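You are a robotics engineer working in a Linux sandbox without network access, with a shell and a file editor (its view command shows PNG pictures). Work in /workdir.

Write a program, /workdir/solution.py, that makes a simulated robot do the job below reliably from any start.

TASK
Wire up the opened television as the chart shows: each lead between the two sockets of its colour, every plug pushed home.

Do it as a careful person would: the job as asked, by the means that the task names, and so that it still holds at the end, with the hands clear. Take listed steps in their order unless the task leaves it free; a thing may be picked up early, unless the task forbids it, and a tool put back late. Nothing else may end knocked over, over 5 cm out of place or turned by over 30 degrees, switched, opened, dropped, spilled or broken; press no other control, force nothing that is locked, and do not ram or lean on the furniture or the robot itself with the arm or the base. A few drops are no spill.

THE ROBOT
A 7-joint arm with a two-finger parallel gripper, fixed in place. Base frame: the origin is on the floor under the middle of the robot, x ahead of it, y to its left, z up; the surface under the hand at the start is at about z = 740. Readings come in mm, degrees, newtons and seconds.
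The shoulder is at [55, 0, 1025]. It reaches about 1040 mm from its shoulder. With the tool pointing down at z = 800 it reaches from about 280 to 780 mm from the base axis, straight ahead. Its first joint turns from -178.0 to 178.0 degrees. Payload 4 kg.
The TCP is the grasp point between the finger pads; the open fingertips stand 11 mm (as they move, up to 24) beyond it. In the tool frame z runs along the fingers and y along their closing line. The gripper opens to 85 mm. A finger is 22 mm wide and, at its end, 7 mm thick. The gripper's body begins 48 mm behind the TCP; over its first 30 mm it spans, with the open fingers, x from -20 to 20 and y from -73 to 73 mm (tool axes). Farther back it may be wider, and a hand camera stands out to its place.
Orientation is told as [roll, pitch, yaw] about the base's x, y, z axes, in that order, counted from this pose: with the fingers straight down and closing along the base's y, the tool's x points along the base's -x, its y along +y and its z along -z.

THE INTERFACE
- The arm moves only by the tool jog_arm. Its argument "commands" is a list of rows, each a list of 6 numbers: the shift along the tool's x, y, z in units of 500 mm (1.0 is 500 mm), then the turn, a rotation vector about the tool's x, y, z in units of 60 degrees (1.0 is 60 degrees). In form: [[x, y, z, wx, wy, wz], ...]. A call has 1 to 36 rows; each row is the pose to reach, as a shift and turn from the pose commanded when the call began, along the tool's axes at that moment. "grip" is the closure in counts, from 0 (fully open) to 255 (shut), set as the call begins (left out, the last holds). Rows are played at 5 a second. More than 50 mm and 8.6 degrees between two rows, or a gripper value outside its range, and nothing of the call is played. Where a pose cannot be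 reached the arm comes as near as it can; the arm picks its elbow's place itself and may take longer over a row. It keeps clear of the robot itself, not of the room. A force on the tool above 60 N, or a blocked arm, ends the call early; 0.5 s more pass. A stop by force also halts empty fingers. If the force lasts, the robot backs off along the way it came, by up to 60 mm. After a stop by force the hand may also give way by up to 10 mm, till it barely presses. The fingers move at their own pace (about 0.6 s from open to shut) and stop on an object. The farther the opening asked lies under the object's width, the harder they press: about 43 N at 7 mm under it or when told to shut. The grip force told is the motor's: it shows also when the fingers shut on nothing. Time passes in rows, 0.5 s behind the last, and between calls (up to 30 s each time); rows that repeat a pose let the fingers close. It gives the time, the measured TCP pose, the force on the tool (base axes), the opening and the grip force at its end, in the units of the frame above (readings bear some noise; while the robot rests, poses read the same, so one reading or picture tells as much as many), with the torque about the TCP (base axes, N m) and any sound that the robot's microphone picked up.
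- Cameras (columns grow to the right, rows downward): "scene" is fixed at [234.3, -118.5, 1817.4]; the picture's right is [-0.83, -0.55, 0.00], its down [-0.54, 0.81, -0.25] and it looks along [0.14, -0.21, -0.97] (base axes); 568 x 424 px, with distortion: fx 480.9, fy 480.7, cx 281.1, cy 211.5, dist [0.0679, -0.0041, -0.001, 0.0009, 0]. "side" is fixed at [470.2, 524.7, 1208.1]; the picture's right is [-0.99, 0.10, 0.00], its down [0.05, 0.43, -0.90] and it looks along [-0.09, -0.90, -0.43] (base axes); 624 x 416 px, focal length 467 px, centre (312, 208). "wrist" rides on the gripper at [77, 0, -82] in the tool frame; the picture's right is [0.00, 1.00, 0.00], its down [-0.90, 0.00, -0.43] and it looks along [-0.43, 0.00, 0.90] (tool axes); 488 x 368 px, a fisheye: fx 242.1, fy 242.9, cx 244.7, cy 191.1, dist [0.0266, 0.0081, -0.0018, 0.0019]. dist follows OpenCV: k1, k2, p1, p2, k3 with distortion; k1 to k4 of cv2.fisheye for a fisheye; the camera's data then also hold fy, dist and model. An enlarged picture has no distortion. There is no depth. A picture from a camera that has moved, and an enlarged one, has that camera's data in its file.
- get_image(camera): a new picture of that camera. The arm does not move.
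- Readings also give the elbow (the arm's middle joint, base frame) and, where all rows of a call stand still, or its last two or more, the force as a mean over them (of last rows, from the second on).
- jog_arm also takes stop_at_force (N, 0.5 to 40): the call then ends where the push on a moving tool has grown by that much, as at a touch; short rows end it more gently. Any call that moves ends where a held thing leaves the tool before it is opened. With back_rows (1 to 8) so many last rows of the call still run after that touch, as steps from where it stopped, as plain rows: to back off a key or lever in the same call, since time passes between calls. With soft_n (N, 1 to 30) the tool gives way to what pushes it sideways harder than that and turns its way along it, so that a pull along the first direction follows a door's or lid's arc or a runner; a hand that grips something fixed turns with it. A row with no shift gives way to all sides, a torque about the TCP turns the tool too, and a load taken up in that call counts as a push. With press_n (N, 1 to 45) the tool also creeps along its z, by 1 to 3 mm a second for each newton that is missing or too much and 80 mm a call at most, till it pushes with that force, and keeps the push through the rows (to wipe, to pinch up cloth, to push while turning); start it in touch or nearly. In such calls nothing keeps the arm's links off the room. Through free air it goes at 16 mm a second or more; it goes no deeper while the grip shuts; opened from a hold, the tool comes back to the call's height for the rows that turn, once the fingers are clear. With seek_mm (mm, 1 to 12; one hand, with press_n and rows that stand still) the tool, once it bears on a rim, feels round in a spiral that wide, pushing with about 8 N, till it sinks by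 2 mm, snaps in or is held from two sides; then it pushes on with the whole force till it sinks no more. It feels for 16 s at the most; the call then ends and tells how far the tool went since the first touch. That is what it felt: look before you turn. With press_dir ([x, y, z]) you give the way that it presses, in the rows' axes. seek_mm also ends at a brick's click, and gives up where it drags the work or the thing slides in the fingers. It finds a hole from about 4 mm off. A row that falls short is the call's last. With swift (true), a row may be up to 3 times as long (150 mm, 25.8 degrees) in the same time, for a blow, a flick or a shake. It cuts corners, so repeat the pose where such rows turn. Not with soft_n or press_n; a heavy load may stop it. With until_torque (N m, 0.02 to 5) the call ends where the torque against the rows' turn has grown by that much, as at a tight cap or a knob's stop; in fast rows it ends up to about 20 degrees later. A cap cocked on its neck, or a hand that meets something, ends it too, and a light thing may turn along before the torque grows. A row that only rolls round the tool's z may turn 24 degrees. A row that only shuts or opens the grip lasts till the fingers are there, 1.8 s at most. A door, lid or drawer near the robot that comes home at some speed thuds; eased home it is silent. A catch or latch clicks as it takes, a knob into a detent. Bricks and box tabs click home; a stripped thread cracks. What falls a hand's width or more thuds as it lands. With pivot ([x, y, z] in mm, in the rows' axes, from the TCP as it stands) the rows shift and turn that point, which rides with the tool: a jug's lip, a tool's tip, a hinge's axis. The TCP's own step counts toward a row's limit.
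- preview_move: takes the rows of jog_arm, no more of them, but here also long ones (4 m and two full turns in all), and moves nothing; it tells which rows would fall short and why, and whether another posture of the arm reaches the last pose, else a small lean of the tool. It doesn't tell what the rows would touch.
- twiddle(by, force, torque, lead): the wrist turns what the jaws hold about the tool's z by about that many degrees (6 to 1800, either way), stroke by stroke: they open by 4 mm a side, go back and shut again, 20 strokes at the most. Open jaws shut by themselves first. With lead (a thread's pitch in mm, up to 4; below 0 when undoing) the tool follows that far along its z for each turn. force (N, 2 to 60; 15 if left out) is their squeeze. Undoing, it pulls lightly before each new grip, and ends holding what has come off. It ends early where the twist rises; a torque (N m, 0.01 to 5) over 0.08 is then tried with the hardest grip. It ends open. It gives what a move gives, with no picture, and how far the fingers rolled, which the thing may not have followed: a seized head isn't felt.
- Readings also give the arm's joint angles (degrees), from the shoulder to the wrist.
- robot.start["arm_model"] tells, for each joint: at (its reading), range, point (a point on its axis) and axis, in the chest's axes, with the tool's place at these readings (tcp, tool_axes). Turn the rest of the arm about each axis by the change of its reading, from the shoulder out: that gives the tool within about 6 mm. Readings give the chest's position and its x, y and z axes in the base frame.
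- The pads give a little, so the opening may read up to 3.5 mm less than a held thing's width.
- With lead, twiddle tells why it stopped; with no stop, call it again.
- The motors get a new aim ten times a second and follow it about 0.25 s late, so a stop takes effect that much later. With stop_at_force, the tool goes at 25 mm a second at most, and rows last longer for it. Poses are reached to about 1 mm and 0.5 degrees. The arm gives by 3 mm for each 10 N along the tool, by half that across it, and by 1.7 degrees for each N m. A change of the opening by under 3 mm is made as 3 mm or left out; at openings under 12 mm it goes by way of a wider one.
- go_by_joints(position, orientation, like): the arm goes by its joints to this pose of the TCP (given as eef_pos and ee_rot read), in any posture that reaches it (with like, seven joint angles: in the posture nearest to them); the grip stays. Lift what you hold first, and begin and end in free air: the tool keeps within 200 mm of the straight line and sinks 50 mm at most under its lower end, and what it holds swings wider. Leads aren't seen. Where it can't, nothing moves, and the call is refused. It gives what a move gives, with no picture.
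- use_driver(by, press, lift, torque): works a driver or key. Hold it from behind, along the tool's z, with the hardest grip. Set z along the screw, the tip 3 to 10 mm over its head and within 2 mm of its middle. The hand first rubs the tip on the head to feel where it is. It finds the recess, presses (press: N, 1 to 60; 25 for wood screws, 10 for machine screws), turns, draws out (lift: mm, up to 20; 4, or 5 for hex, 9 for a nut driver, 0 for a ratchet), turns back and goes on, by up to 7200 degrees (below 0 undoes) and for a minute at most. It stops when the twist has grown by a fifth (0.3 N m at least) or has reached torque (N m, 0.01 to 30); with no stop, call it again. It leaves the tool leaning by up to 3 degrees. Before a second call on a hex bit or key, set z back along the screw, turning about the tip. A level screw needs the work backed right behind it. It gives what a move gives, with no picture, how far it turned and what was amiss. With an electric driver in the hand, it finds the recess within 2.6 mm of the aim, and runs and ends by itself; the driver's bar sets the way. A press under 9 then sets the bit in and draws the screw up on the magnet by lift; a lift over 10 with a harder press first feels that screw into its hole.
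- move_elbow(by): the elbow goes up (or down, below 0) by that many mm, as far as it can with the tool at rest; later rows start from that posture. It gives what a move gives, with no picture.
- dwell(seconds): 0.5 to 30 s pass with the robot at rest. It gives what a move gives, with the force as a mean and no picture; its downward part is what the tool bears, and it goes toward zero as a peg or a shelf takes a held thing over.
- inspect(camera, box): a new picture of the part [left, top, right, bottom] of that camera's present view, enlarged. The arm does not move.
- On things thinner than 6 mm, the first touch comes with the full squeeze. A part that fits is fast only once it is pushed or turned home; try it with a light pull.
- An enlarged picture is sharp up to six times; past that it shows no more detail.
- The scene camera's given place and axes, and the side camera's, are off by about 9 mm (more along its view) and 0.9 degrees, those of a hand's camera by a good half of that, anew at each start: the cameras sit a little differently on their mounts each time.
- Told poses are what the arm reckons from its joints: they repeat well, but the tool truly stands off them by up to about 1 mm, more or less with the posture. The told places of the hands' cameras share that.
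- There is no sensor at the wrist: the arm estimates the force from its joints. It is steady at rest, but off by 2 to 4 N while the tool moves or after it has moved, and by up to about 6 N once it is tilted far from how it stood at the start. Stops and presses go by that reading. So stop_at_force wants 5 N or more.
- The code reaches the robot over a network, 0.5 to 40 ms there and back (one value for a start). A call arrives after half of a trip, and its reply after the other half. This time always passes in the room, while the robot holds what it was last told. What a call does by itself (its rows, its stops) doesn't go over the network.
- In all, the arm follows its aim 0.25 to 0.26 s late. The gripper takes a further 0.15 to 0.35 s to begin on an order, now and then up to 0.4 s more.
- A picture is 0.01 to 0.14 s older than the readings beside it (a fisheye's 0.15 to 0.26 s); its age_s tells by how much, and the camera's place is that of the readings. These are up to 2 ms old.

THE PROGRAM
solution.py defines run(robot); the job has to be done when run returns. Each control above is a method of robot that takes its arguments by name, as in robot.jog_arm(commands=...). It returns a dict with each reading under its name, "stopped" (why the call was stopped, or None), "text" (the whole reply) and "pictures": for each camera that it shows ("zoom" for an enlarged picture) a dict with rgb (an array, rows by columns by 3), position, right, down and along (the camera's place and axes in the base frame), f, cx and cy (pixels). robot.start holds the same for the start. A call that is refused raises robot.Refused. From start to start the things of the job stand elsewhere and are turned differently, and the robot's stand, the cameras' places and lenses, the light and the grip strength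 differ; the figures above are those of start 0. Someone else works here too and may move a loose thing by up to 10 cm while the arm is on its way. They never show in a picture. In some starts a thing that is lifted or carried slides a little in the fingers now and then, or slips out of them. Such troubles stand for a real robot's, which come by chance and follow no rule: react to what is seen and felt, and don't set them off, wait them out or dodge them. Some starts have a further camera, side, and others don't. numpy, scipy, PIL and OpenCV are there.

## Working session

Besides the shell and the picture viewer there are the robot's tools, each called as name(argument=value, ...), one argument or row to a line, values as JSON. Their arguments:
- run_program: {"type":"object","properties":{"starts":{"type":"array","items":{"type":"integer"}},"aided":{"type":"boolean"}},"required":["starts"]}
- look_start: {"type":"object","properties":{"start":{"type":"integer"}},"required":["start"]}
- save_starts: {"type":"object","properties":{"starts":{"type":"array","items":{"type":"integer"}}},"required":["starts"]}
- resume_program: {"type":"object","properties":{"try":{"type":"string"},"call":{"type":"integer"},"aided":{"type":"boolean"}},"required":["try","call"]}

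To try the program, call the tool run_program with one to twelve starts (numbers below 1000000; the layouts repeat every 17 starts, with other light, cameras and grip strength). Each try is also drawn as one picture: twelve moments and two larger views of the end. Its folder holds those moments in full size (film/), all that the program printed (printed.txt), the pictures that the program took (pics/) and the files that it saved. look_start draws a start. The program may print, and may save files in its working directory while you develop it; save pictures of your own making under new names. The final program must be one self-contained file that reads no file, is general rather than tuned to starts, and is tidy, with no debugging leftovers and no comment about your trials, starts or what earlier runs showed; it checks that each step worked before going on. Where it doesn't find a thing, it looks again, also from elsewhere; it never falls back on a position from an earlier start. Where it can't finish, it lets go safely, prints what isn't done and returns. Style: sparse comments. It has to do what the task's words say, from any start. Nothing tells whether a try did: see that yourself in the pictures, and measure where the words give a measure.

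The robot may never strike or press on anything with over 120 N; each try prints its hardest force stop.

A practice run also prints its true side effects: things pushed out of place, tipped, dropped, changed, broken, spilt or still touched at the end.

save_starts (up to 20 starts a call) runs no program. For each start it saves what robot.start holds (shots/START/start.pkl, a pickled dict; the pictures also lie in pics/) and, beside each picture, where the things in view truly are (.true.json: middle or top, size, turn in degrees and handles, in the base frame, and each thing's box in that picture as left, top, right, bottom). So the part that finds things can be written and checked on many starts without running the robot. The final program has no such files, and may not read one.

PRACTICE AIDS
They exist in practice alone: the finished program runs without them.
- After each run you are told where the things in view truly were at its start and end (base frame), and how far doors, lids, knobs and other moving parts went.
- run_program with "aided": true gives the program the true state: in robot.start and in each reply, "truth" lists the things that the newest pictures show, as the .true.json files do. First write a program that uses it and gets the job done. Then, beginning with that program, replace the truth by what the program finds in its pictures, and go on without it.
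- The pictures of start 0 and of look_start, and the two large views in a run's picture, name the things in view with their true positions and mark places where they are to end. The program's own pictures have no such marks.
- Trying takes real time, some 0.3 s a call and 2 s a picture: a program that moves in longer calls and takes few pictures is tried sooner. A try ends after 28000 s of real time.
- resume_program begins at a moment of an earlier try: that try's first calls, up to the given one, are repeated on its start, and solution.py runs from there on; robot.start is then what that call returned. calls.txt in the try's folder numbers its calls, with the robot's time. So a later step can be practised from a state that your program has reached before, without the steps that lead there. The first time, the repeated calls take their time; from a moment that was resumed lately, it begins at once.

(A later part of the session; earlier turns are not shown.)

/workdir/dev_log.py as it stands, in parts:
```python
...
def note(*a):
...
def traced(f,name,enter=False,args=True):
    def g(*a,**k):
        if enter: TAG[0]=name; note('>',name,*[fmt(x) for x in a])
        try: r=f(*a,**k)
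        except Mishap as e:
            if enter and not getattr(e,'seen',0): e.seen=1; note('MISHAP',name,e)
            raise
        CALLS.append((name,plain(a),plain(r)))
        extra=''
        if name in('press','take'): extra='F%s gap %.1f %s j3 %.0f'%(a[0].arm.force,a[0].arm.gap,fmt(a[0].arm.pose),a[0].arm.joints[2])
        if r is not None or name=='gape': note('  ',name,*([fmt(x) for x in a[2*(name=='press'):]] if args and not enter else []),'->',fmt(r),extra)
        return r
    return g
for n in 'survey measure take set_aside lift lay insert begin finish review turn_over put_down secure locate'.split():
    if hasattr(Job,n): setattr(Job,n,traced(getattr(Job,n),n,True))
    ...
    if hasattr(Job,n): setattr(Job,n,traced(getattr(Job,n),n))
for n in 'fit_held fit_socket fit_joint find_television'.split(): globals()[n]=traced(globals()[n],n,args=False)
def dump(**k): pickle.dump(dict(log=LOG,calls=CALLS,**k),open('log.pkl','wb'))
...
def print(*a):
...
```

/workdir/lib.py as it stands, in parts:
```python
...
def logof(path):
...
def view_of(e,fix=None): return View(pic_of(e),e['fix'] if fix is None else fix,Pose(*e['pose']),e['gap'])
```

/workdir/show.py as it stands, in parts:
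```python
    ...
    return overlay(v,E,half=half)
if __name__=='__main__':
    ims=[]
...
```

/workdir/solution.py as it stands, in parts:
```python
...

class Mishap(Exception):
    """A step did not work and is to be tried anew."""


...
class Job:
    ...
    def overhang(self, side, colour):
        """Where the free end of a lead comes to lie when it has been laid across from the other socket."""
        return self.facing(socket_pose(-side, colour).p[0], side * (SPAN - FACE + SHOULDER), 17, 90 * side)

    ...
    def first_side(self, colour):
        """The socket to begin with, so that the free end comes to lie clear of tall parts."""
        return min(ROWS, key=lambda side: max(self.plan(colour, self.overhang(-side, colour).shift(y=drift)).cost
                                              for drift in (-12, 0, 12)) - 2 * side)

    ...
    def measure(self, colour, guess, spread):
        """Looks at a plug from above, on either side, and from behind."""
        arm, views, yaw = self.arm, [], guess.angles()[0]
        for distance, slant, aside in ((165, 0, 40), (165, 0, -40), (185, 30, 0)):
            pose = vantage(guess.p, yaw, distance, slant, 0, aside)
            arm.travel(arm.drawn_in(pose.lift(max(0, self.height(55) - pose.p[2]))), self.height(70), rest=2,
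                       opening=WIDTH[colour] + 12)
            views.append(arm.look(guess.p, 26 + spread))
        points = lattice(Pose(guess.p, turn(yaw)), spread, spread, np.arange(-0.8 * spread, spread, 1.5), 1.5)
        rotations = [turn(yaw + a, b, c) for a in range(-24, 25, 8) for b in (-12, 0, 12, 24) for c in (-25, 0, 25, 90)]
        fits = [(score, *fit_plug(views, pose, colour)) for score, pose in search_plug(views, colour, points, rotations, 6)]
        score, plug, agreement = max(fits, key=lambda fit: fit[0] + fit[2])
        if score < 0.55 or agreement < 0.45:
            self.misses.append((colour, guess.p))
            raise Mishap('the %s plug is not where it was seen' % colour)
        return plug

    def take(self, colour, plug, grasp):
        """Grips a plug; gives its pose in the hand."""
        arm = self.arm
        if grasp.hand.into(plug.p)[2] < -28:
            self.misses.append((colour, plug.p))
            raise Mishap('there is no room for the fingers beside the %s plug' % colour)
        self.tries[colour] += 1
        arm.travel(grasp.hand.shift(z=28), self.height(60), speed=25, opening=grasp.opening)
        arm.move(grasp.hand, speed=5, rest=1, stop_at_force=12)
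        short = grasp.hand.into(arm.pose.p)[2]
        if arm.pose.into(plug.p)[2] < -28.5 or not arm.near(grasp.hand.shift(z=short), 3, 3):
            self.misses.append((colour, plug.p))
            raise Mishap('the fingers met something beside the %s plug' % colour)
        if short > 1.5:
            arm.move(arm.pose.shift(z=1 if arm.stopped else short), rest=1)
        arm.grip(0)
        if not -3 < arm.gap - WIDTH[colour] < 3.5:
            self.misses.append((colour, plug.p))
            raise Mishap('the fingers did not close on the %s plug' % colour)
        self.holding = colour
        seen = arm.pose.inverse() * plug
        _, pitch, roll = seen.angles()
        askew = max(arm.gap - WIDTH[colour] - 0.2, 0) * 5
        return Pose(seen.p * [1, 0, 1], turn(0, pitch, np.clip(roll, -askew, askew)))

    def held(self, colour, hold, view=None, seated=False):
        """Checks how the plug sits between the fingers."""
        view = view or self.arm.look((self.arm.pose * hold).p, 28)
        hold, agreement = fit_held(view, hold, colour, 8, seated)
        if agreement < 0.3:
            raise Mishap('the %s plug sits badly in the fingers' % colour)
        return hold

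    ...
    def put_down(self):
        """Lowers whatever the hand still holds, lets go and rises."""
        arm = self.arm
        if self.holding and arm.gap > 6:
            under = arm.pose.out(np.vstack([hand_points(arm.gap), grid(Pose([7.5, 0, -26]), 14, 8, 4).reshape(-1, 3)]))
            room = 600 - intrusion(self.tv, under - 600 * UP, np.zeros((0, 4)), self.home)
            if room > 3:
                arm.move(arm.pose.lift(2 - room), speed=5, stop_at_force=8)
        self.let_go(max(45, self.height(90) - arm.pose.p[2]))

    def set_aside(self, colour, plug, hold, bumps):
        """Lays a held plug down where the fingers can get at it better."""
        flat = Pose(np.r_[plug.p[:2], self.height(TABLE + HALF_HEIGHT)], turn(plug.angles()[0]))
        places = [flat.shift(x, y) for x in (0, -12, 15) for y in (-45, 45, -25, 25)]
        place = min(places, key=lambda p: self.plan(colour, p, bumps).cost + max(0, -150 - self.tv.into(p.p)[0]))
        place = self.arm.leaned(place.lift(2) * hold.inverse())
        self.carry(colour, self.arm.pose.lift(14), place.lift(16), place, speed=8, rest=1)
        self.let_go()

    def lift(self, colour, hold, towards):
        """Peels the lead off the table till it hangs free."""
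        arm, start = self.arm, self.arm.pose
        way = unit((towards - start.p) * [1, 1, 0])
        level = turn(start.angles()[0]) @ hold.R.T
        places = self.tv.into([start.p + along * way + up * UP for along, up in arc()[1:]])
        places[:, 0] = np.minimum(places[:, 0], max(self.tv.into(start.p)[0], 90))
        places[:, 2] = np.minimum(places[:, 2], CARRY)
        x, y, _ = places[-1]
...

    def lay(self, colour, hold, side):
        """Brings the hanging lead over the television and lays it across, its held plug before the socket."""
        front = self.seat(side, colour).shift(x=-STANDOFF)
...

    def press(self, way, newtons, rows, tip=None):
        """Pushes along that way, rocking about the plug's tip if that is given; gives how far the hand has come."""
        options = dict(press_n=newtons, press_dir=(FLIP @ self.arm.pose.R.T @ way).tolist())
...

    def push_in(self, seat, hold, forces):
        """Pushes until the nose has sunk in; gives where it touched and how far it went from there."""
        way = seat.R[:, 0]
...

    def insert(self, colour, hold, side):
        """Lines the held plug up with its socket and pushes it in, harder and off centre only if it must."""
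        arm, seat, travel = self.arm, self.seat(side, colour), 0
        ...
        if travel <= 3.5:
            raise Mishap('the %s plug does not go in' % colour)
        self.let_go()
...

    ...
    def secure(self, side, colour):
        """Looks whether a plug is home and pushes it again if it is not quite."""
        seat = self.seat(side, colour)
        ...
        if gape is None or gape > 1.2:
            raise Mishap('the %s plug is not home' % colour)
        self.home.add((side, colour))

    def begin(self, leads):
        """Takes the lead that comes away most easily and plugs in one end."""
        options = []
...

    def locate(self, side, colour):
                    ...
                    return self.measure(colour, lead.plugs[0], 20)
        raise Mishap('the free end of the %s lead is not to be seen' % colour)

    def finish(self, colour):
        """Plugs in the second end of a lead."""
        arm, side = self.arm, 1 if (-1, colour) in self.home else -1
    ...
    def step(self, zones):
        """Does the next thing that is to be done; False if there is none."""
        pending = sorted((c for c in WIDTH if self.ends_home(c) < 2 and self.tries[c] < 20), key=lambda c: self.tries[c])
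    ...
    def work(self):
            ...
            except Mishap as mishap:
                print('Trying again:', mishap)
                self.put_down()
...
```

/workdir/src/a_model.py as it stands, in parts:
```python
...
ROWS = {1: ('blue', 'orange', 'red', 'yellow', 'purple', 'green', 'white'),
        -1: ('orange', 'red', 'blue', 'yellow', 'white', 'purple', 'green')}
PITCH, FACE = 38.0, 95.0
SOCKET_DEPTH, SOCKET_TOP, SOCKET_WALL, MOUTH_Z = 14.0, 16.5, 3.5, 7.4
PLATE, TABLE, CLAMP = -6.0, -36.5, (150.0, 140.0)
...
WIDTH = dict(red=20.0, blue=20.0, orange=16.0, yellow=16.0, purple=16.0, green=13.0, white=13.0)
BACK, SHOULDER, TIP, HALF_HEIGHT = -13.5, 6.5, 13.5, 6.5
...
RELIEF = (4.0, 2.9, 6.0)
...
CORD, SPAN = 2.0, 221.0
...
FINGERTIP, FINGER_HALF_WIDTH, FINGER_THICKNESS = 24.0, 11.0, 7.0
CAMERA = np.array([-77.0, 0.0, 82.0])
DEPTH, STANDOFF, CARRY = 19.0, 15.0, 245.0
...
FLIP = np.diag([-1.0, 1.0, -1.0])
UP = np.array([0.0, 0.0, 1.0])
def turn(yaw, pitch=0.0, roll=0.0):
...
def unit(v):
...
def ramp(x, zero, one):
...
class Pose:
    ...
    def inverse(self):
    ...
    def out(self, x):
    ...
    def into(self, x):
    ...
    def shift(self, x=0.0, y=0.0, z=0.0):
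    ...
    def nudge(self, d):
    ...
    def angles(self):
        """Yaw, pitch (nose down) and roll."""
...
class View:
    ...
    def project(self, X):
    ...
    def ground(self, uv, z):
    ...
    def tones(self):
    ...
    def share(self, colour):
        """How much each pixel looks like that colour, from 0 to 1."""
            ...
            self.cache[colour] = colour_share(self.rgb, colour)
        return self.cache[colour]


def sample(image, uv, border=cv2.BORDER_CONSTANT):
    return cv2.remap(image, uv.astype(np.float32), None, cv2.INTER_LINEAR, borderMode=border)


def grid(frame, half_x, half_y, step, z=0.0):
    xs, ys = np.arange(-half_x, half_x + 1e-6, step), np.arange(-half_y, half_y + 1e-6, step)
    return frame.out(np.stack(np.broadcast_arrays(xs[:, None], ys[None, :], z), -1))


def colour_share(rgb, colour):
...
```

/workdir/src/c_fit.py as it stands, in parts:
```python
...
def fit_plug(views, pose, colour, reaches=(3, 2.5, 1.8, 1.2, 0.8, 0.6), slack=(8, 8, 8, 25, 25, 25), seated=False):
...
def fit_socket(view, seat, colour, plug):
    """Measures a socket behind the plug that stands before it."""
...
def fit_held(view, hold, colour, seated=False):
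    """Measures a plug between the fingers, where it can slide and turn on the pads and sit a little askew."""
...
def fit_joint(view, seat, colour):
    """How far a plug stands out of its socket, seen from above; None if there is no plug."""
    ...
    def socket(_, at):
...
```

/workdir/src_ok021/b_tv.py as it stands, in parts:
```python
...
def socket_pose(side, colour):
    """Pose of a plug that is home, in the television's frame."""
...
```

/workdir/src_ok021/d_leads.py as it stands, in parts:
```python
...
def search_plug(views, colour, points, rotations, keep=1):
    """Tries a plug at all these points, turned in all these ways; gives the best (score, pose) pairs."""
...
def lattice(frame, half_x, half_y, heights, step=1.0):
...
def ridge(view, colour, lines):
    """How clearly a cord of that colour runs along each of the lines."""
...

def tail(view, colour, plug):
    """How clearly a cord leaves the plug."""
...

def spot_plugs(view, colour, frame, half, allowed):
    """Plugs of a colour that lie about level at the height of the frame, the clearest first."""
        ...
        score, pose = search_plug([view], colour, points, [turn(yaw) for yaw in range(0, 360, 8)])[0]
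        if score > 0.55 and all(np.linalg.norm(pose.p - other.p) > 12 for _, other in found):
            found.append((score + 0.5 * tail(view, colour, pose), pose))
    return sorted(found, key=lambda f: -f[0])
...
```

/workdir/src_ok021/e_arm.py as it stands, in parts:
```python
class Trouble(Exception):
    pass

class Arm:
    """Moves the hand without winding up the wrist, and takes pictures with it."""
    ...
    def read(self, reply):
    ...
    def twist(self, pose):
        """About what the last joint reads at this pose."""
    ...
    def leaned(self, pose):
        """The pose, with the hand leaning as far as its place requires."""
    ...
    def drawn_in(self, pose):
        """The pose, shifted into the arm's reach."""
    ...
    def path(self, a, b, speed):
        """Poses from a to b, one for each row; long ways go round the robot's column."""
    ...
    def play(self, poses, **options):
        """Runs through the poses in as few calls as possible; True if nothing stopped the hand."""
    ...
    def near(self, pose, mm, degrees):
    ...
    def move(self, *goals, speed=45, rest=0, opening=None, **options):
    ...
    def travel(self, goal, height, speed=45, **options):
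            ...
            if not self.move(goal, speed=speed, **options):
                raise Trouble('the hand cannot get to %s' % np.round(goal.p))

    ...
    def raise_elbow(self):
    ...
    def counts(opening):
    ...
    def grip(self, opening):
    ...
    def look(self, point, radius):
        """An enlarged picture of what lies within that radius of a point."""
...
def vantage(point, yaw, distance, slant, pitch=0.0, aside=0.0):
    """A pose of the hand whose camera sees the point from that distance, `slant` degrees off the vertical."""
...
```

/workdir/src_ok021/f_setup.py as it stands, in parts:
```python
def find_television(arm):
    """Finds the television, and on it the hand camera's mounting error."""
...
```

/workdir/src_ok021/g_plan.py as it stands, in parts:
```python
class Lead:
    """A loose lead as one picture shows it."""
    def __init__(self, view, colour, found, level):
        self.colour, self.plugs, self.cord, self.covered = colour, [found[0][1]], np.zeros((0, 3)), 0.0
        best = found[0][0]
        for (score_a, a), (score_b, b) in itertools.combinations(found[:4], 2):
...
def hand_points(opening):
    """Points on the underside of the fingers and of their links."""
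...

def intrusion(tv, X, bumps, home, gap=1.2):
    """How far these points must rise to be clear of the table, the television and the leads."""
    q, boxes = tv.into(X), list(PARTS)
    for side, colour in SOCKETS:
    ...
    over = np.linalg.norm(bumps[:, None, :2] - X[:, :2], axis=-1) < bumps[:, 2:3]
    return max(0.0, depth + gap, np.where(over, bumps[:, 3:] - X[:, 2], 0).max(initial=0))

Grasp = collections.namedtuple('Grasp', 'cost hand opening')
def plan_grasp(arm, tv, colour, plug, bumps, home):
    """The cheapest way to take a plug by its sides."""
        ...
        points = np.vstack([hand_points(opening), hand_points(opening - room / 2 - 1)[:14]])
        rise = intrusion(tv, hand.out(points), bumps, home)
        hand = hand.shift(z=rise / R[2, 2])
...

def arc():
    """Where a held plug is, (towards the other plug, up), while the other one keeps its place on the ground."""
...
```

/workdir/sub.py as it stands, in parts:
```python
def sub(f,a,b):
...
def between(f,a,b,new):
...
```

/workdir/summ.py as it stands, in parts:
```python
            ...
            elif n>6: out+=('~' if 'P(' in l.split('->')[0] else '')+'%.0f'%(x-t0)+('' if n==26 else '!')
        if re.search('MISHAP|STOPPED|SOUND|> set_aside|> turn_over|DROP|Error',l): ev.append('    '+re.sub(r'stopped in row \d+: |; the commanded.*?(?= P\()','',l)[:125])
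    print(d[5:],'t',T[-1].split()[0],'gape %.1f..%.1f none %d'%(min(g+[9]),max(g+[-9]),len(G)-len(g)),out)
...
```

```bash
cd /workdir && python3 - <<'E'
from sub import *
sub('a_model.py','''        return self.cache[colour]


def sample''','''        return self.cache[colour]

    def discount(self, bare, z):
        """Takes the colour out of all that an earlier picture from here showed too, shaded or not."""
        uv = np.stack(np.meshgrid(*map(np.arange, self.rgb.shape[1::-1])), -1)
        change = self.tones() - sample(bare.tones(), bare.project(self.ground(uv, z)), cv2.BORDER_REPLICATE)
        change -= np.median(change, (0, 1))
        fresh = ramp(np.maximum(change.max(-1), np.ptp(change, axis=-1) + 0.5 * np.minimum(change.max(-1), 0)), 0.06, 0.16)
        self.cache.update({colour: self.share(colour) * fresh for colour in WIDTH})


def sample''')
sub('e_arm.py','''class Trouble(Exception):
    pass''','''class Mishap(Exception):
    """A step did not work."""''')
sub('e_arm.py','raise Trouble','raise Mishap')
sub('f_setup.py','raise Trouble','raise Mishap'); sub('f_setup.py','raise Trouble','raise Mishap')
between('d_leads.py','def tail(','def spot_plugs','''def tail(view, colour, plug, length=36.0):
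    """How clearly a cord leaves the plug, and points along it."""
    s = np.arange(2.0, length, 2.0)
    lines = plug.out([np.c_[BACK - RELIEF[2] - s, slope * s + bend * s * s, 0 * s]
                      for slope in np.linspace(-0.4, 0.4, 13) for bend in np.linspace(-0.012, 0.012, 13)])
    scores = ridge(view, colour, lines)
    return scores.max(), lines[scores.argmax()]


''')
sub('d_leads.py','if score > 0.55 and','if score > 0.45 and')
sub('d_leads.py','tail(view, colour, pose), pose))','tail(view, colour, pose)[0], pose))')
sub('g_plan.py','''        self.colour, self.plugs, self.cord, self.covered = colour, [found[0][1]], np.zeros((0, 3)), 0.0
        best = found[0][0]''','''        self.view, self.colour, self.cord, self.covered = view, colour, np.zeros((0, 3)), 0.0
        best, self.plugs = found[0][0], [found[0][1]]''')
between('g_plan.py','def intrusion(','    q, boxes','''def intrusion(tv, X, home, bumps=NO_BUMPS):
    """How far these points must rise to be clear of the table, the television and the leads."""
''')
sub('g_plan.py','''    return max(0.0, depth + gap, np.where(over, bumps[:, 3:] - X[:, 2], 0).max(initial=0))''','''    return np.where(over, bumps[:, 3:] - X[:, 2], -np.inf).max(initial=depth + 1.2)''')
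sub('g_plan.py','rise = intrusion(tv, hand.out(points), bumps, home)','rise = max(intrusion(tv, hand.out(points), home, bumps), 0)')
sub('g_plan.py','class Lead:','''NO_BUMPS = np.zeros((0, 4))


class Lead:''')
sub('g_plan.py','''def arc():''','''def plan_pinch(arm, tv, lead, plug, home, opening=15):
    """The cheapest way to take a cord behind its plug, with the fingertips just clear of what is under it."""
    view, options = lead.view, []
    line = tail(view, lead.colour, plug, 54)[1]
    others = np.max([view.share(c) for c in WIDTH if c != lead.colour], 0)
    for k in range(5, len(line) - 2):
        ahead = line[k - 2] - line[k + 2]
        place = Pose(line[k], turn(np.degrees(np.arctan2(ahead[1], ahead[0]))))
        hand = arm.leaned(place.lift(FINGERTIP))
        rise = intrusion(tv, hand.out(hand_points(opening)), home)
        slack = rise - intrusion(tv, line[max(k - 5, 0):k + 6], home)
        crowd = sample(others, view.project(grid(place, 14, opening / 2 + 7, 1.5))).mean()
        clarity = ridge(view, lead.colour, line[None, k - 2:k + 3])[0]
        cost = 0.7 * max(slack, 0) + 60 * crowd + 0.1 * k - 8 * clarity + 50 * (abs(arm.twist(hand)) > 168)
        options.append(Grasp(cost, hand.lift(rise), opening))
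    return min(options, key=lambda option: option.cost)


def arc():''')
E
cat > src/h_job.py <<'E'
# Where to look for loose plugs: the middle and the half sizes of each zone, and the plugs' height there.
INSIDE = ((0, 0), (180, 235), 8)
BESIDE = [((50, side * 400), (270, 240), TABLE + 7) for side in (1, -1)]
BEYOND = [((100, side * 620), (300, 260), TABLE + 7) for side in (1, -1)]


class Job:
    def __init__(self, robot):
        self.arm, self.tv, self.bare, self.home = Arm(robot), None, None, set()
        self.tries, self.misses, self.holding = collections.Counter(), collections.defaultdict(list), None

    def height(self, z):
        return self.tv.p[2] + z

    def facing(self, x, y, z, yaw):
        return self.tv * Pose([x, y, z], turn(yaw))

    def seat(self, side, colour):
        return self.tv * socket_pose(side, colour)

    def overhang(self, side, colour):
        """Where the free end of a lead comes to lie when it has been laid across from the other socket."""
        return self.facing(socket_pose(-side, colour).p[0], side * (SPAN - FACE + SHOULDER), 17, 90 * side)

    def plan(self, colour, plug, bumps=NO_BUMPS):
        return plan_grasp(self.arm, self.tv, colour, plug, bumps, self.home)

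    def first_side(self, colour):
        """The socket to begin with, so that the free end comes to lie clear of tall parts."""
        return min(ROWS, key=lambda side: max(self.plan(colour, self.overhang(-side, colour).shift(y=drift)).cost
                                              for drift in (-12, 0, 12)) - 2 * side)

    def open_sides(self, colour):
        return [side for side in ROWS if (side, colour) not in self.home]

    def doubt(self, colour, plug):
        return sum(np.linalg.norm((p - plug.p)[:2]) < 15 for p in self.misses[colour])

    def overview(self, zone):
        arm, ((x, y), _, level) = self.arm, zone
        arm.travel(arm.drawn_in(self.facing(x - 50, y * 0.88, level + 293, 180)), self.height(170), rest=2, opening=85)
        arm.raise_elbow()
        return arm.look(self.tv.out([0.6 * x, y, level]), 230 if y else 250)

    def survey(self, zone, colours):
        """The leads that have a loose plug in a zone."""
        view, tv, ((x, y), half, level) = self.overview(zone), self.tv, zone
        if zone is INSIDE:
            view.discount(self.bare, self.height(0))

        def free(colour, X):
            q = tv.into(X)
            allowed = (q[..., 0] > -190) & ((np.abs(q[..., :2]) < (170, 218)).all(-1) == (zone is INSIDE))
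            for side in set(ROWS) - set(self.open_sides(colour)):
                allowed &= np.linalg.norm(X - self.seat(side, colour).out([-3, 0, 0]), axis=-1) > 17
            return allowed

        leads = []
        for colour in colours:
            found = spot_plugs(view, colour, tv.shift(x, y, level), half, lambda X: free(colour, X))
            found = [(score - 0.1 * self.doubt(colour, plug), plug) for score, plug in found if self.doubt(colour, plug) < 5]
            if found:
                found.sort(key=lambda f: -f[0])
                leads.append(Lead(view, colour, found if len(self.open_sides(colour)) > 1 else found[:1], self.height(level - 4)))
        return leads

    def measure(self, colour, guess, spread):
        """Looks at a plug from above, on either side, and from behind."""
        arm, views, yaw = self.arm, [], guess.angles()[0]
        self.misses[colour].append(guess.p)
        for distance, slant, aside in ((165, 0, 40), (165, 0, -40), (185, 30, 0)):
            pose = vantage(guess.p, yaw, distance, slant, 0, aside)
            arm.travel(arm.drawn_in(pose.lift(max(0, self.height(55) - pose.p[2]))), self.height(70), rest=2,
                       opening=WIDTH[colour] + 12)
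            views.append(arm.look(guess.p, 26 + spread))
        points = lattice(Pose(guess.p, turn(yaw)), spread, spread, np.arange(-0.8 * spread, spread, 1.5), 1.5)
        rotations = [turn(yaw + a, b, c) for a in range(-24, 25, 8) for b in (-12, 0, 12, 24) for c in (-25, 0, 25, 90)]
        fits = [(score, *fit_plug(views, pose, colour)) for score, pose in search_plug(views, colour, points, rotations, 6)]
        score, plug, agreement = max(fits, key=lambda fit: fit[0] + fit[2])
        sockets = [self.seat(side, colour).out([SHOULDER + SOCKET_DEPTH / 2, 0, 0]) for side in ROWS]
        if score < 0.55 or agreement < 0.45 or np.linalg.norm(sockets - plug.p, axis=1).min() < 9:
            raise Mishap('the %s plug is not where it was seen' % colour)
        self.misses[colour][-1:] = [plug.p] * 2
        return plug

    def take(self, colour, plug, grasp):
        """Grips a plug; gives its pose in the hand."""
        arm = self.arm
        if grasp.hand.into(plug.p)[2] < -28:
            raise Mishap('there is no room for the fingers beside the %s plug' % colour)
        arm.travel(grasp.hand.shift(z=28), self.height(60), speed=25, opening=grasp.opening)
        arm.move(grasp.hand, speed=5, rest=1, stop_at_force=12)
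        short = grasp.hand.into(arm.pose.p)[2]
        if arm.pose.into(plug.p)[2] < -28.5 or not arm.near(grasp.hand.shift(z=short), 3, 3):
            raise Mishap('the fingers met something beside the %s plug' % colour)
        if short > 1.5:
            arm.move(arm.pose.shift(z=1 if arm.stopped else short), rest=1)
        arm.grip(0)
        if not -3 < arm.gap - WIDTH[colour] < 3.5:
            raise Mishap('the fingers did not close on the %s plug' % colour)
        self.holding = WIDTH[colour]
        seen = arm.pose.inverse() * plug
        _, pitch, roll = seen.angles()
        askew = max(arm.gap - WIDTH[colour] - 0.2, 0) * 5
        return Pose(seen.p * [1, 0, 1], turn(0, pitch, np.clip(roll, -askew, askew)))

    def pinch(self, lead, plug):
        """Grips the cord behind a plug that cannot be taken; gives the plug's pose in the hand."""
        arm, grasp = self.arm, plan_pinch(self.arm, self.tv, lead, plug, self.home)
        self.misses[lead.colour].append(plug.p)
        arm.travel(grasp.hand.lift(35), self.height(70), speed=25, opening=grasp.opening)
        arm.move(grasp.hand.lift(-1.5), speed=4, rest=1, stop_at_force=7)
        arm.move(arm.pose.lift(0.7), rest=1)
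        arm.grip(0)
        if not 0.3 < arm.gap < 5.5:
            raise Mishap('the fingers did not close on the %s cord' % lead.colour)
        self.holding = 2 * CORD
        return Pose([np.linalg.norm((plug.p - arm.pose.p)[:2]), 0, CORD - FINGERTIP])

    def held(self, colour, hold, view=None):
        """Checks how the plug sits between the fingers."""
        hold, agreement = fit_held(view or self.arm.look((self.arm.pose * hold).p, 28), hold, colour)
        if agreement < 0.42 or abs(hold.angles()[1]) > 18:
            raise Mishap('the %s plug sits badly in the fingers' % colour)
        return hold

    def carry(self, colour, *goals, **options):
        self.misses[colour].clear()
        if not self.arm.move(*goals, **options) or self.arm.gap < self.holding - 4:
            raise Mishap('the %s lead was lost or caught on the way' % colour)

    def let_go(self, rise=45):
        self.holding = None
        self.arm.grip(self.arm.gap + 7)
        self.arm.move(self.arm.pose.shift(z=20), self.arm.pose.lift(rise), speed=12, rest=1)

    def put_down(self):
        """Lowers whatever the hand still holds, lets go and rises."""
        arm = self.arm
        if self.holding and arm.gap > self.holding - 3.7:
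            under = np.vstack([hand_points(arm.gap), grid(Pose([7.5, 0, -26]), 14, 8, 4).reshape(-1, 3)])
            room = -intrusion(self.tv, arm.pose.out(under), self.home)
            if room > 3:
                arm.move(arm.pose.lift(2 - room), speed=5, stop_at_force=8)
        self.let_go(max(45, self.height(90) - arm.pose.p[2]))

    def set_aside(self, colour, plug, hold, bumps):
        """Lays a held plug down where the fingers can get at it better."""
        flat = Pose(np.r_[plug.p[:2], self.height(TABLE + HALF_HEIGHT)], turn(plug.angles()[0]))
        places = [flat.shift(x, y) for x in (0, -12, 15) for y in (-45, 45, -25, 25)]
        place = min(places, key=lambda p: self.plan(colour, p, bumps).cost + max(0, -150 - self.tv.into(p.p)[0]))
        place = self.arm.leaned(place.lift(2) * hold.inverse())
        self.carry(colour, self.arm.pose.lift(14), place.lift(16), place, speed=8, rest=1)
        self.let_go()

    def lift(self, colour, hold, towards):
        """Peels the lead off the table till it hangs free."""
        arm, start = self.arm, self.arm.pose
        way = unit((towards - start.p) * [1, 1, 0])
        level = turn(start.angles()[0]) @ hold.R.T
        places = self.tv.into([start.p + along * way + up * UP for along, up in arc()[1:]])
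        places[:, 0] = np.minimum(places[:, 0], max(self.tv.into(start.p)[0], 90))
        places[:, 2] = np.minimum(places[:, 2], CARRY)
        x, y, _ = places[-1]
        poses = [arm.drawn_in(Pose(self.tv.out(p), level)) for p in [*places, (x, y, CARRY), (min(x, 20), y, CARRY)]]
        self.carry(colour, start.lift(10), speed=5, stop_at_force=15)
        self.carry(colour, *poses, speed=30)

    def lay(self, colour, hold, side):
        """Brings the hanging lead over the television and lays it across, its held plug before the socket."""
        front = self.seat(side, colour).shift(x=-STANDOFF)
        plugs = [front.shift(4 - along, 0, up) for along, up in arc()[:1:-1]] + [front.shift(-1, 0, 26)]
        x, y, _ = self.tv.into(plugs[0].p)
        above = [self.facing(at, y, CARRY - DEPTH, 90 * side) for at in (min(x, 0), x)]
        self.carry(colour, *[plug * hold.inverse() for plug in above], speed=35, rest=3)
        self.carry(colour, *[plug * hold.inverse() for plug in plugs], speed=16)

    def bring(self, colour, hold, side, height, *places):
        """Raises the free end of a plugged-in lead, with some slack, and takes it through these places."""
        arm, plug = self.arm, self.arm.pose * hold
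        slack = unit((self.seat(-side, colour).p - plug.p) * [1, 1, 0])
        high = Pose(np.r_[(plug.p + 25 * slack)[:2], self.height(height)], turn(plug.angles()[0]))
        self.carry(colour, Pose(arm.pose.p + 6 * slack + 14 * UP, arm.pose.R), speed=6, stop_at_force=15)
        self.carry(colour, *[place * hold.inverse() for place in (high, *places)], speed=12)

    def lay_over(self, colour, hold, side):
        """Lays the free end of a plugged-in lead beyond the sockets, where the fingers can get at it."""
        place = self.overhang(side, colour)
        place = min((place.shift(y=y) for y in (0, -12, 12)), key=lambda p: round(self.plan(colour, p).cost))
        self.bring(colour, hold, side, 50, place.shift(-18, 0, 33), place.shift(-4, 0, 8))
        self.let_go()

    def press(self, way, newtons, rows, tip=None):
        """Pushes along that way, rocking about the plug's tip if that is given; gives how far the hand has come."""
        options = dict(press_n=newtons, press_dir=(FLIP @ self.arm.pose.R.T @ way).tolist())
        poses = [self.arm.pose] * rows
        if tip is not None:
            rocks = ((0, -2, 0), (2, -2, 1), (0, 0, 1.5), (-2, 1, 0), (0, 0, -1.5), (2, -2, -1), (-2, -2, 0), (0, -1, 0))
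            poses[:0] = [(self.arm.pose * tip).nudge([0, 0, 0, *rock]) * tip.inverse() for rock in rocks]
            poses[len(rocks):] = [poses[len(rocks) - 1]] * rows
        self.arm.play(poses, **options)
        return self.arm.pose.p @ way

    def push_in(self, seat, hold, forces):
        """Pushes until the nose has sunk in; gives where it touched and how far it went from there."""
        way = seat.R[:, 0]
        touch = self.press(way, 6, 5)
        contact = seat.into((self.arm.pose * hold).out([TIP, 0, 0]))[0] - SHOULDER
        travel = self.press(way, 26, 6) - touch
        for newtons in forces:
            if travel < 5.3:
                travel = self.press(way, newtons, 4, hold.shift(TIP)) - touch
        return contact, self.press(way, 2, 4) - touch

    def insert(self, colour, hold, side):
        """Lines the held plug up with its socket and pushes it in, harder and off centre only if it must."""
        arm, seat, travel = self.arm, self.seat(side, colour), 0
        for attempt, (aside, up) in enumerate(((0, 0), (0, 0), (0, 1.5), (0, -1.5), (1.2, 0), (-1.2, 0), (0, 0))):
            self.carry(colour, seat.shift(-STANDOFF) * hold.inverse(), speed=5, rest=2, stop_at_force=12)
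            view = arm.look(seat.out([-5, 0, 0]), 30)
            hold = self.held(colour, hold, view)
            found, agreement = fit_socket(view, seat, colour, arm.pose * hold)
            if agreement > 0.45:
                seat = found
            if not (-27 < hold.p[2] < -12 and 2 < hold.p[0] < 15):
                break
            self.carry(colour, seat.shift(SHOULDER - TIP - 2, aside, up + 0.2) * hold.inverse(), speed=4, rest=2)
            contact, travel = self.push_in(seat, hold, (26, 33, 42)[:1 + (attempt > 0) + (attempt > 5)])
            slip = (fit_held(arm.look((arm.pose * hold).p, 28), hold, colour, True)[0].p - hold.p)[0] / 0.6
            travel += min(slip + 0.7, 0)
            if travel > 3.5:
                break
            if abs(contact - 0.3) > 2:
                # The touch tells the plug's distance from the camera, which the picture leaves open.
                sight = hold.p - CAMERA
                hold = Pose(hold.p - sight * np.clip(contact - 0.3, -4, 4) / sight[0], hold.R)
            self.carry(colour, arm.pose.shift(x=-9), speed=3, rest=1)
        if travel <= 3.5:
            raise Mishap('the %s plug does not go in' % colour)
        self.let_go()
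        self.secure(side, colour)

    def gape(self, side, colour):
        arm, seat = self.arm, self.seat(side, colour)
        arm.travel(arm.drawn_in(vantage(seat.p, seat.angles()[0], 155, 0)), self.height(70), speed=30, rest=2)
        return fit_joint(arm.look(seat.p, 32), seat, colour)

    def secure(self, side, colour):
        """Looks whether a plug is home and pushes it again if it is not quite."""
        seat = self.seat(side, colour)
        self.home.discard((side, colour))
        gape = self.gape(side, colour)
        for newtons in (33, 38, 44):
            if gape is None or not (0.9 if newtons < 35 else 1.2) < gape < 6:
                break
            plug = seat.shift(-gape)
            hold = self.take(colour, plug, self.plan(colour, plug))
            self.press(seat.R[:, 0], newtons, 5, hold.shift(TIP))
            self.press(seat.R[:, 0], 2, 4)
            self.let_go()
            gape = self.gape(side, colour)
        if gape is None or gape > 1.2:
            raise Mishap('the %s plug is not home' % colour)
        self.home.add((side, colour))

    def reseat(self, colour, plug):
        """Draws out a plug that sticks in its socket and puts it in anew; False if it is not in a socket."""
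        for side in self.open_sides(colour):
            seat = self.seat(side, colour)
            if (np.abs(seat.into(plug.p)) < (6.5, 3, 3)).all():
                with contextlib.suppress(Mishap):
                    self.secure(side, colour)
                    return True
                hold = self.take(colour, plug, self.plan(colour, plug))
                self.carry(colour, self.arm.pose.shift(x=-9), speed=3, rest=1)
                self.insert(colour, hold, side)
                return True
        return False

    def begin(self, leads):
        """Takes the lead that comes away most easily and plugs in one end."""
        options = []
        for lead in leads:
            bumps = np.vstack([NO_BUMPS] + [other.bumps() for other in leads if other is not lead])
            for k, plug in enumerate(lead.plugs):
                cost = self.plan(lead.colour, plug, bumps).cost + 40 * lead.covered
                options.append((cost + 2 * self.tries[lead.colour] + 10 * self.doubt(lead.colour, plug), lead, k, bumps))
        _, lead, k, bumps = min(options, key=lambda option: option[0])
        colour, plug, side = lead.colour, lead.plugs[k], self.first_side(lead.colour)
        other = lead.plugs[1 - k].p if len(lead.plugs) > 1 else plug.out([-SPAN, 0, 0])
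        self.tries[colour] += 1
        if self.doubt(colour, plug) >= 2:
            hold = self.pinch(lead, plug)
            self.lift(colour, hold, other)
            self.lay(colour, hold, side)
            return self.put_down()
        on_table = self.tv.into(plug.p)[2] < -20
        plug = self.measure(colour, plug, 12 if on_table else 20)
        if self.reseat(colour, plug):
            return None
        hold = self.take(colour, plug, self.plan(colour, plug, bumps))
        if on_table and hold.p[2] < -DEPTH - 4.8:
            return self.set_aside(colour, plug, hold, bumps)
        hold = self.held(colour, hold)
        self.lift(colour, hold, other)
        self.lay(colour, hold, side)
        return self.insert(colour, hold, side)

    def locate(self, side, colour):
        """Searches for the free end of a lead whose other end is home."""
        for zone in [INSIDE] + BESIDE:
            for lead in self.survey(zone, [colour]):
                if np.linalg.norm(lead.plugs[0].p - self.seat(-side, colour).p) < SPAN + 30:
                    return lead
        self.misses[colour].clear()
        raise Mishap('the free end of the %s lead is not to be seen' % colour)

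    def finish(self, colour):
        """Plugs in the second end of a lead."""
        (side,), plug = self.open_sides(colour), None
        self.tries[colour] += 1
        if not self.misses[colour]:
            with contextlib.suppress(Mishap):
                plug = self.measure(colour, self.overhang(side, colour), 20)
        if plug is None:
            lead = self.locate(side, colour)
            if self.doubt(colour, lead.plugs[0]) >= 2:
                return self.lay_over(colour, self.pinch(lead, lead.plugs[0]), side)
            plug = self.measure(colour, lead.plugs[0], 20)
        if self.reseat(colour, plug):
            return None
        hold = self.take(colour, plug, self.plan(colour, plug))
        try:
            hold = self.held(colour, hold)
            self.bring(colour, hold, side, 36, self.seat(side, colour).shift(-STANDOFF, 0, 26))
            return self.insert(colour, hold, side)
        except Mishap:
            if self.holding and self.arm.gap > self.holding - 4:
                self.lay_over(colour, hold, side)
            raise

    def review(self):
        for side, colour in sorted(self.home, key=lambda socket: tuple(socket_pose(*socket).p[1::-1])):
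            self.secure(side, colour)

    def step(self, zones):
        """Does the next thing that is to be done; False if there is none."""
        pending = sorted((c for c in WIDTH if self.open_sides(c) and self.tries[c] < 20), key=lambda c: self.tries[c])
        half_done = [c for c in pending if len(self.open_sides(c)) == 1]
        loose = [c for c in pending if c not in half_done]
        if half_done and (self.tries[half_done[0]] < 12 or not loose):
            self.finish(half_done[0])
            return True
        for least in (1.15, 0.8) if loose else ():
            for zone in [INSIDE] + zones:
                leads = [lead for lead in self.survey(zone, loose) if lead.clarity > (0.6 if zone is INSIDE else least)]
                if leads:
                    zones.sort(key=lambda other: other is not zone)
                    self.begin(leads)
                    return True
        for colour in loose:
            self.tries[colour] += 7
            self.misses[colour].clear()
        return bool(pending)

    def work(self):
        self.tv, zones = find_television(self.arm), BESIDE + BEYOND
        self.bare = self.overview(INSIDE)
        for _ in range(90):
            try:
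                if not self.step(zones):
                    return self.review()
            except (Mishap, self.arm.robot.Refused) as mishap:
                print('Trying again:', mishap)
                self.put_down()
        return None


E
python3 - <<'E'
import re
s=open('/workdir/dev_log.py').read()
s=s.replace("'survey measure take set_aside lift lay insert begin finish review turn_over put_down secure locate'","'survey measure take pinch set_aside lift lay bring lay_over insert begin finish review turn_over put_down secure locate'")
s=s.replace("if name in('press','take')","if name in('press','take','pinch')")
s=s.replace("note('MISHAP',name,e)","note('MISHAP',name,e,'gap',a[0].arm.gap)")
s=s.replace("'fit_held fit_socket fit_joint find_television'","'fit_held fit_socket fit_joint find_television plan_pinch'")
open('/workdir/dev_log.py','w').write(s)
s=open('/workdir/summ.py').read().replace("> set_aside|","> set_aside|  pinch|> lay_over|")
open('/workdir/summ.py','w').write(s)
E
cat > dev_drop.py <<'E'
_carry=Job.carry; RNG=[None]; PLAN={}
def carry_dropping(self,colour,*goals,**options):
    if RNG[0] is None:
        RNG[0]=rng=np.random.default_rng(int(self.arm.lens['rgb'].sum())%100000+SEED)
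        for c in WIDTH: PLAN[c]=[str(rng.choice(KINDS)),0]
    rng=RNG[0]; arm=self.arm; poses,last=[],arm.pose
    for g in goals: poses+=[arm.leaned(p) for p in arm.path(last,g,options.get('speed',45))]; last=g
    kind={'lift':'lift','bring':'bring','lay':'over' if options.get('speed')==35 else 'lay'}.get(TAG[0])
    if kind==PLAN[colour][0] and not PLAN[colour][1] and 'stop_at_force' not in options and len(poses)>2:
        k=rng.integers(1,len(poses)-1); PLAN[colour][1]=1; self.misses[colour].clear()
        arm.play(poses[:k]); note('DROP',colour,kind,k,len(poses),np.round(self.tv.into(arm.pose.p)))
        arm.play(poses[k:k+1]*4,grip=arm.counts(WIDTH[colour]+14)); arm.move(arm.pose.lift(25),rest=2); arm.grip(0)
        e=Mishap('dropped'); e.seen=1; raise e
    return _carry(self,colour,*goals,**options)
Job.carry=carry_dropping
SEED,KINDS=0,['lift','over','lay','lay','bring','bring']
E
./build.sh dev_log.py dev_drop.py dev3.py
```

```text
(no output)
```

run_program(
  starts=[0,1],
)

```text
start 0: the program ran to its end; ended at 1001 s after 694 calls; force stops 0; side effects: none; picture: runs/023_start0/film.png
truly, at the start (base frame, mm): red lead middle [491.0, -131.0, 743.0]; red plug middle [418.0, -49.0, 746.0], turned 41.0 degrees; red plug middle [564.0, -215.0, 746.0], turned -139.0 degrees; green lead middle [648.0, -139.0, 743.0]; green plug middle [542.0, -110.0, 747.0], turned 76.0 degrees; green plug middle [753.0, -172.0, 746.0], turned -108.0 degrees; orange lead middle [567.0, -121.0, 743.0]; orange plug middle [489.0, -43.0, 746.0], turned 47.0 degrees; orange plug middle [643.0, -202.0, 746.0], turned -136.0 degrees; purple lead middle [615.0, -12.0, 743.0]; purple plug middle [526.0, 54.0, 746.0], turned 53.0 degrees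; purple plug middle [702.0, -80.0, 746.0], turned -127.0 degrees; yellow lead middle [135.0, -487.0, 743.0]; yellow plug middle [58.0, -407.0, 746.0], turned 44.0 degrees; yellow plug middle [211.0, -568.0, 746.0], turned -136.0 degrees; blue lead middle [225.0, -567.0, 744.0]
truly, at the end (base frame, mm): red lead middle [376.0, -386.0, 777.0]; red plug middle [345.0, -470.0, 784.0], turned 135.0 degrees; red plug middle [443.0, -318.0, 784.0], turned -45.0 degrees; green lead middle [280.0, -279.0, 777.0]; green plug middle [211.0, -335.0, 785.0], turned 136.0 degrees; green plug middle [363.0, -237.0, 784.0], turned -45.0 degrees; orange lead middle [439.0, -427.0, 778.0]; orange plug middle [470.0, -345.0, 785.0], turned -44.0 degrees; orange plug middle [372.0, -497.0, 785.0], turned 134.0 degrees; purple lead middle [305.0, -304.0, 777.0]; purple plug middle [237.0, -362.0, 785.0], turned 136.0 degrees; purple plug middle [389.0, -264.0, 784.0], turned -45.0 degrees; yellow lead middle [337.0, -343.0, 777.0]; yellow plug middle [291.0, -416.0, 785.0], turned 135.0 degrees; yellow plug middle [416.0, -291.0, 784.0], turned -45.0 degrees; blue lead middle [407.0, -406.0, 778.0]
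14 home

start 1: the program ran to its end; ended at 890 s after 654 calls; force stops 0; side effects: none; picture: runs/023_start1/film.png
truly, at the start (base frame, mm): red lead middle [388.0, 223.0, 743.0]; red plug middle [277.0, 226.0, 746.0], turned 88.0 degrees; red plug middle [498.0, 219.0, 746.0], turned -92.0 degrees; green lead middle [424.0, 297.0, 743.0]; green plug middle [313.0, 293.0, 746.0], turned 92.0 degrees; green plug middle [534.0, 302.0, 746.0], turned -88.0 degrees; orange lead middle [479.0, 373.0, 743.0]; orange plug middle [376.0, 414.0, 746.0], turned 68.0 degrees; orange plug middle [581.0, 332.0, 746.0], turned -112.0 degrees; purple lead middle [409.0, 374.0, 744.0]; purple plug middle [299.0, 363.0, 746.0], turned 96.0 degrees; purple plug middle [519.0, 385.0, 747.0], turned -84.0 degrees; yellow lead middle [393.0, -349.0, 743.0]; yellow plug middle [282.0, -341.0, 746.0], turned 85.0 degrees; yellow plug middle [503.0, -361.0, 746.0], turned -99.0 degrees; blue lead middle [500.0, -408.0, 744.0]
truly, at the end (base frame, mm): red lead middle [439.0, -57.0, 778.0]; red plug middle [476.0, -138.0, 785.0], turned -180.0 degrees; red plug middle [438.0, 38.0, 784.0], turned 0.0 degrees; green lead middle [301.0, -51.0, 777.0]; green plug middle [324.0, 38.0, 784.0], turned 1.0 degrees; green plug middle [286.0, -138.0, 785.0], turned -179.0 degrees; orange lead middle [477.0, -58.0, 778.0]; orange plug middle [514.0, -138.0, 785.0], turned -179.0 degrees; orange plug middle [476.0, 38.0, 784.0], turned 0.0 degrees; purple lead middle [359.0, -52.0, 777.0]; purple plug middle [362.0, 38.0, 784.0], turned 1.0 degrees; purple plug middle [324.0, -138.0, 785.0], turned 180.0 degrees; yellow lead middle [393.0, -55.0, 778.0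]; yellow plug middle [400.0, 38.0, 784.0], turned 1.0 degrees; yellow plug middle [400.0, -138.0, 784.0], turned -180.0 degrees; blue lead middle [476.0, -50.0, 778.0]
14 home
```

```bash
cd /workdir && sed -i 's/ev\[:22\]/ev[:34]/' summ.py && python3 summ.py 023
```

```text
023_start0 t 997 gape -0.5..0.4 none 0  puL:7 puR:6 orR:6 orL:7 grL:6 grR:6 reR:2~7 reL:6 whL:6 whR:7 yeL:7 yeR:6 blL:7 blR:6
       66 #43 DROP purple lay 11 18 [-38.  31. 143.]
       84 #57 MISHAP measure the purple plug is not where it was seen gap 27.6
      183 #128 DROP green lift 12 19 [ 61. 361. 166.]
      223 #152 DROP orange lay 7 18 [114.  11. 188.]
      240 #165 MISHAP measure the green plug is not where it was seen gap 24.4
      411 #285 > set_aside  red P(564.49 -214.58 746.57|-48.6 -0.6 1.1) P(7.89 0.00 -24.71|-0.0 -0.3 1.0) []
      486 #334 DROP red bring 1 7 [ 78. 111.  52.]
      551 #382 DROP white lay 4 17 [-113.  -38.  201.]
      663 #459 DROP yellow lay 6 17 [  0. -13. 190.]
      774 #536 DROP blue lay 3 18 [114. -66. 213.]
      796 #552 MISHAP take the fingers did not close on the blue plug gap 0.0
      812 #560    pinch -> P(66.06 0.00 -22.00|0.0 0.0 0.0) F[ 1.1 -0.4  2.5] gap 2.9 P(444.10 -443.50 805.80|53.8 0.0 -0.1) j3 1
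      844 #578 MISHAP take the fingers did not close on the blue plug gap 0.0
      864 #591 MISHAP take the fingers did not close on the blue plug gap 0.0
      879 #601 MISHAP measure the blue plug is not where it was seen gap 31.2
      893 #611 MISHAP measure the blue plug is not where it was seen gap 31.6
023_start1 t 885 gape -0.6..0.3 none 0  reR:6 reL:1~7 puL:7 puR:6 orR:6 orL:0~0:6 grL:6 grR:6 yeL:7 yeR:6 whL:7 whR:7 blL:6 blR:7
       97 #66 DROP red bring 2 7 [ 77. 101.  55.]
      195 #138 DROP purple bring 5 7 [-65. -83.  60.]
      206 #149 MISHAP measure the purple plug is not where it was seen gap 28.0
      218 #158 MISHAP take there is no room for the fingers beside the purple plug gap 28.0
      233 #167    pinch -> P(51.91 0.00 -22.00|0.0 0.0 0.0) F[ 0.4 -1.  -1.9] gap 2.4 P(347.10 -123.70 794.70|-100.6 0.0 0.1) j3 
      233 #167 > lay_over  purple P(51.91 0.00 -22.00|0.0 0.0 0.0) -1
      329 #238 DROP orange bring 1 7 [113. 111.  54.]
      433 #317 DROP green bring 3 7 [-82. -93.  53.]
      496 #366 DROP yellow lift 9 17 [ -51. -296.  131.]
      599 #442 DROP blue lift 13 19 [  89. -372.  179.]
      622 #460 > set_aside  blue P(351.86 -402.51 745.88|170.4 -0.1 0.3) P(9.64 0.00 -24.66|0.0 0.3 1.0) A(220, 4)
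      656 #481 DROP white lay 4 17 [-114.  -39.  203.]
      749 #547 MISHAP measure the blue plug is not where it was seen gap 32.0
      762 #558 MISHAP measure the blue plug is not where it was seen gap 32.0
      778 #567 MISHAP pinch the fingers did not close on the blue cord gap 0.0
```

```bash
cd /workdir && awk '$1>=774 && $1<=915' runs/023_start0/log.txt | grep -E "survey ->|measure|plan_pinch|MISHAP" | cut -c1-170; echo; awk '$1>=738 && $1<=800' runs/023_start1/log.txt | grep -E "survey ->|measure|plan_pinch|MISHAP" | cut -c1-170
cat > inside.py <<'E'
from show import *
def inside_views(run):
    D=logof(run); tv=Pose(*D['tv'])
    ns=[i for i,l in enumerate(D['log']) if np.linalg.norm(l['point']-tv.out([0,0,8]))<1]
    return D,tv,ns
if __name__=='__main__':
  ims=[]
  for a in sys.argv[1:]:
    run,col,ks=a.split(':'); D,tv,ns=inside_views(run); print(ns)
    for k in eval(ks+','):
        v=view_of(D['log'][ns[k]]); v.discount(view_of(D['log'][ns[0]]),tv.p[2])
        uv=v.project(grid(tv,175,240,0.96))[::-1,::-1]
        im=sample(v.rgb,uv)[...,::-1].copy(); cv2.putText(im,'%s V%d'%(run[4:],ns[k]),(4,14),0,.5,(0,255,255))
        ims+=[im,cv2.cvtColor((255*sample(v.share(col),uv)).astype(np.uint8),cv2.COLOR_GRAY2BGR)]
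  rows=[np.hstack(ims[i:i+2]) for i in range(0,len(ims),2)]
  cv2.imwrite('v/m.png',np.vstack(rows))
E
python3 inside.py 023_start0:blue:-5,-1 023_start1:blue:-4,-1
```

```text
  784 #543    survey -> [L(blue cov0.0 cl1.30 [[479.0, -385.0]])] 
  784 #543 > measure  blue P(478.89 -384.82 785.22|48.0 0.0 0.0) 20
  791 #549    measure -> P(480.60 -384.48 778.72|45.0 12.7 -0.8) 
  796 #552 MISHAP take the fingers did not close on the blue plug gap 0.0
  803 #556    survey -> [L(blue cov0.0 cl1.15 [[489.0, -395.0]])] 
  803 #556    plan_pinch -> G(8.1 P(443.97 -443.17 806.42|54.1 0.0 0.0) o15) 
  832 #569    survey -> [L(blue cov0.0 cl1.81 [[486.0, -385.0], [322.0, -528.0]])] 
  832 #569 > measure  blue P(486.26 -384.93 785.22|48.0 0.0 0.0) 20
  839 #575    measure -> P(487.37 -386.16 779.10|41.5 20.4 -0.5) 
  844 #578 MISHAP take the fingers did not close on the blue plug gap 0.0
  852 #582    survey -> [L(blue cov0.0 cl1.80 [[497.0, -401.0], [317.0, -523.0]])] 
  852 #582 > measure  blue P(496.82 -400.71 785.22|40.0 0.0 0.0) 20
  859 #588    measure -> P(497.54 -400.87 777.07|38.5 15.3 -3.2) 
  864 #591 MISHAP take the fingers did not close on the blue plug gap 0.0
  872 #595    survey -> [L(blue cov0.0 cl1.73 [[314.0, -518.0], [499.0, -423.0]])] 
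  872 #595 > measure  blue P(498.92 -423.10 785.22|40.0 0.0 0.0) 20
  879 #601 MISHAP measure the blue plug is not where it was seen gap 31.2
  886 #605    survey -> [L(blue cov0.0 cl1.66 [[314.0, -518.0], [498.0, -423.0]])] 
  886 #605 > measure  blue P(497.92 -423.10 785.22|40.0 0.0 0.0) 20
  893 #611 MISHAP measure the blue plug is not where it was seen gap 31.6
  900 #615    survey -> [L(blue cov0.0 cl1.56 [[313.0, -518.0], [498.0, -422.0]])] 
  900 #615 > measure  blue P(312.67 -517.63 785.22|-168.0 0.0 0.0) 20
  906 #621    measure -> P(314.29 -518.20 788.97|-162.5 12.3 -31.1) 

  743 #541    survey -> [L(blue cov0.0 cl0.81 [[415.0, -235.0]])] 
  743 #541 > measure  blue P(414.59 -235.30 784.20|-120.0 0.0 0.0) 20
  749 #547 MISHAP measure the blue plug is not where it was seen gap 32.0
  756 #552    survey -> [L(blue cov0.0 cl0.73 [[414.0, -235.0]])] 
  756 #552 > measure  blue P(414.09 -234.80 784.20|-120.0 0.0 0.0) 20
  762 #558 MISHAP measure the blue plug is not where it was seen gap 32.0
  769 #563    survey -> [L(blue cov0.0 cl0.60 [[415.0, -235.0]])] 
  769 #563    plan_pinch -> G(-0.6 P(443.46 -191.42 815.40|-142.1 0.0 0.0) o15) 
  778 #567 MISHAP pinch the fingers did not close on the blue cord gap 0.0
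  784 #572    survey -> [L(blue cov0.0 cl0.50 [[415.0, -235.0]])] 
  790 #575    survey -> [L(blue cov0.0 cl1.44 [[349.0, -429.0]])] 
  790 #575 > measure  blue P(349.39 -428.90 746.70|-112.0 0.0 0.0) 12
  796 #581    measure -> P(348.73 -430.59 745.60|-110.6 0.2 0.8) 
[9, 10, 16, 20, 35, 41, 47, 51, 66, 82, 87, 107, 114, 129, 135, 150, 156, 160, 161, 165, 169, 173, 177]
[9, 10, 30, 46, 50, 58, 80, 100, 107, 123, 129, 134, 140, 155, 159, 163, 164]
```

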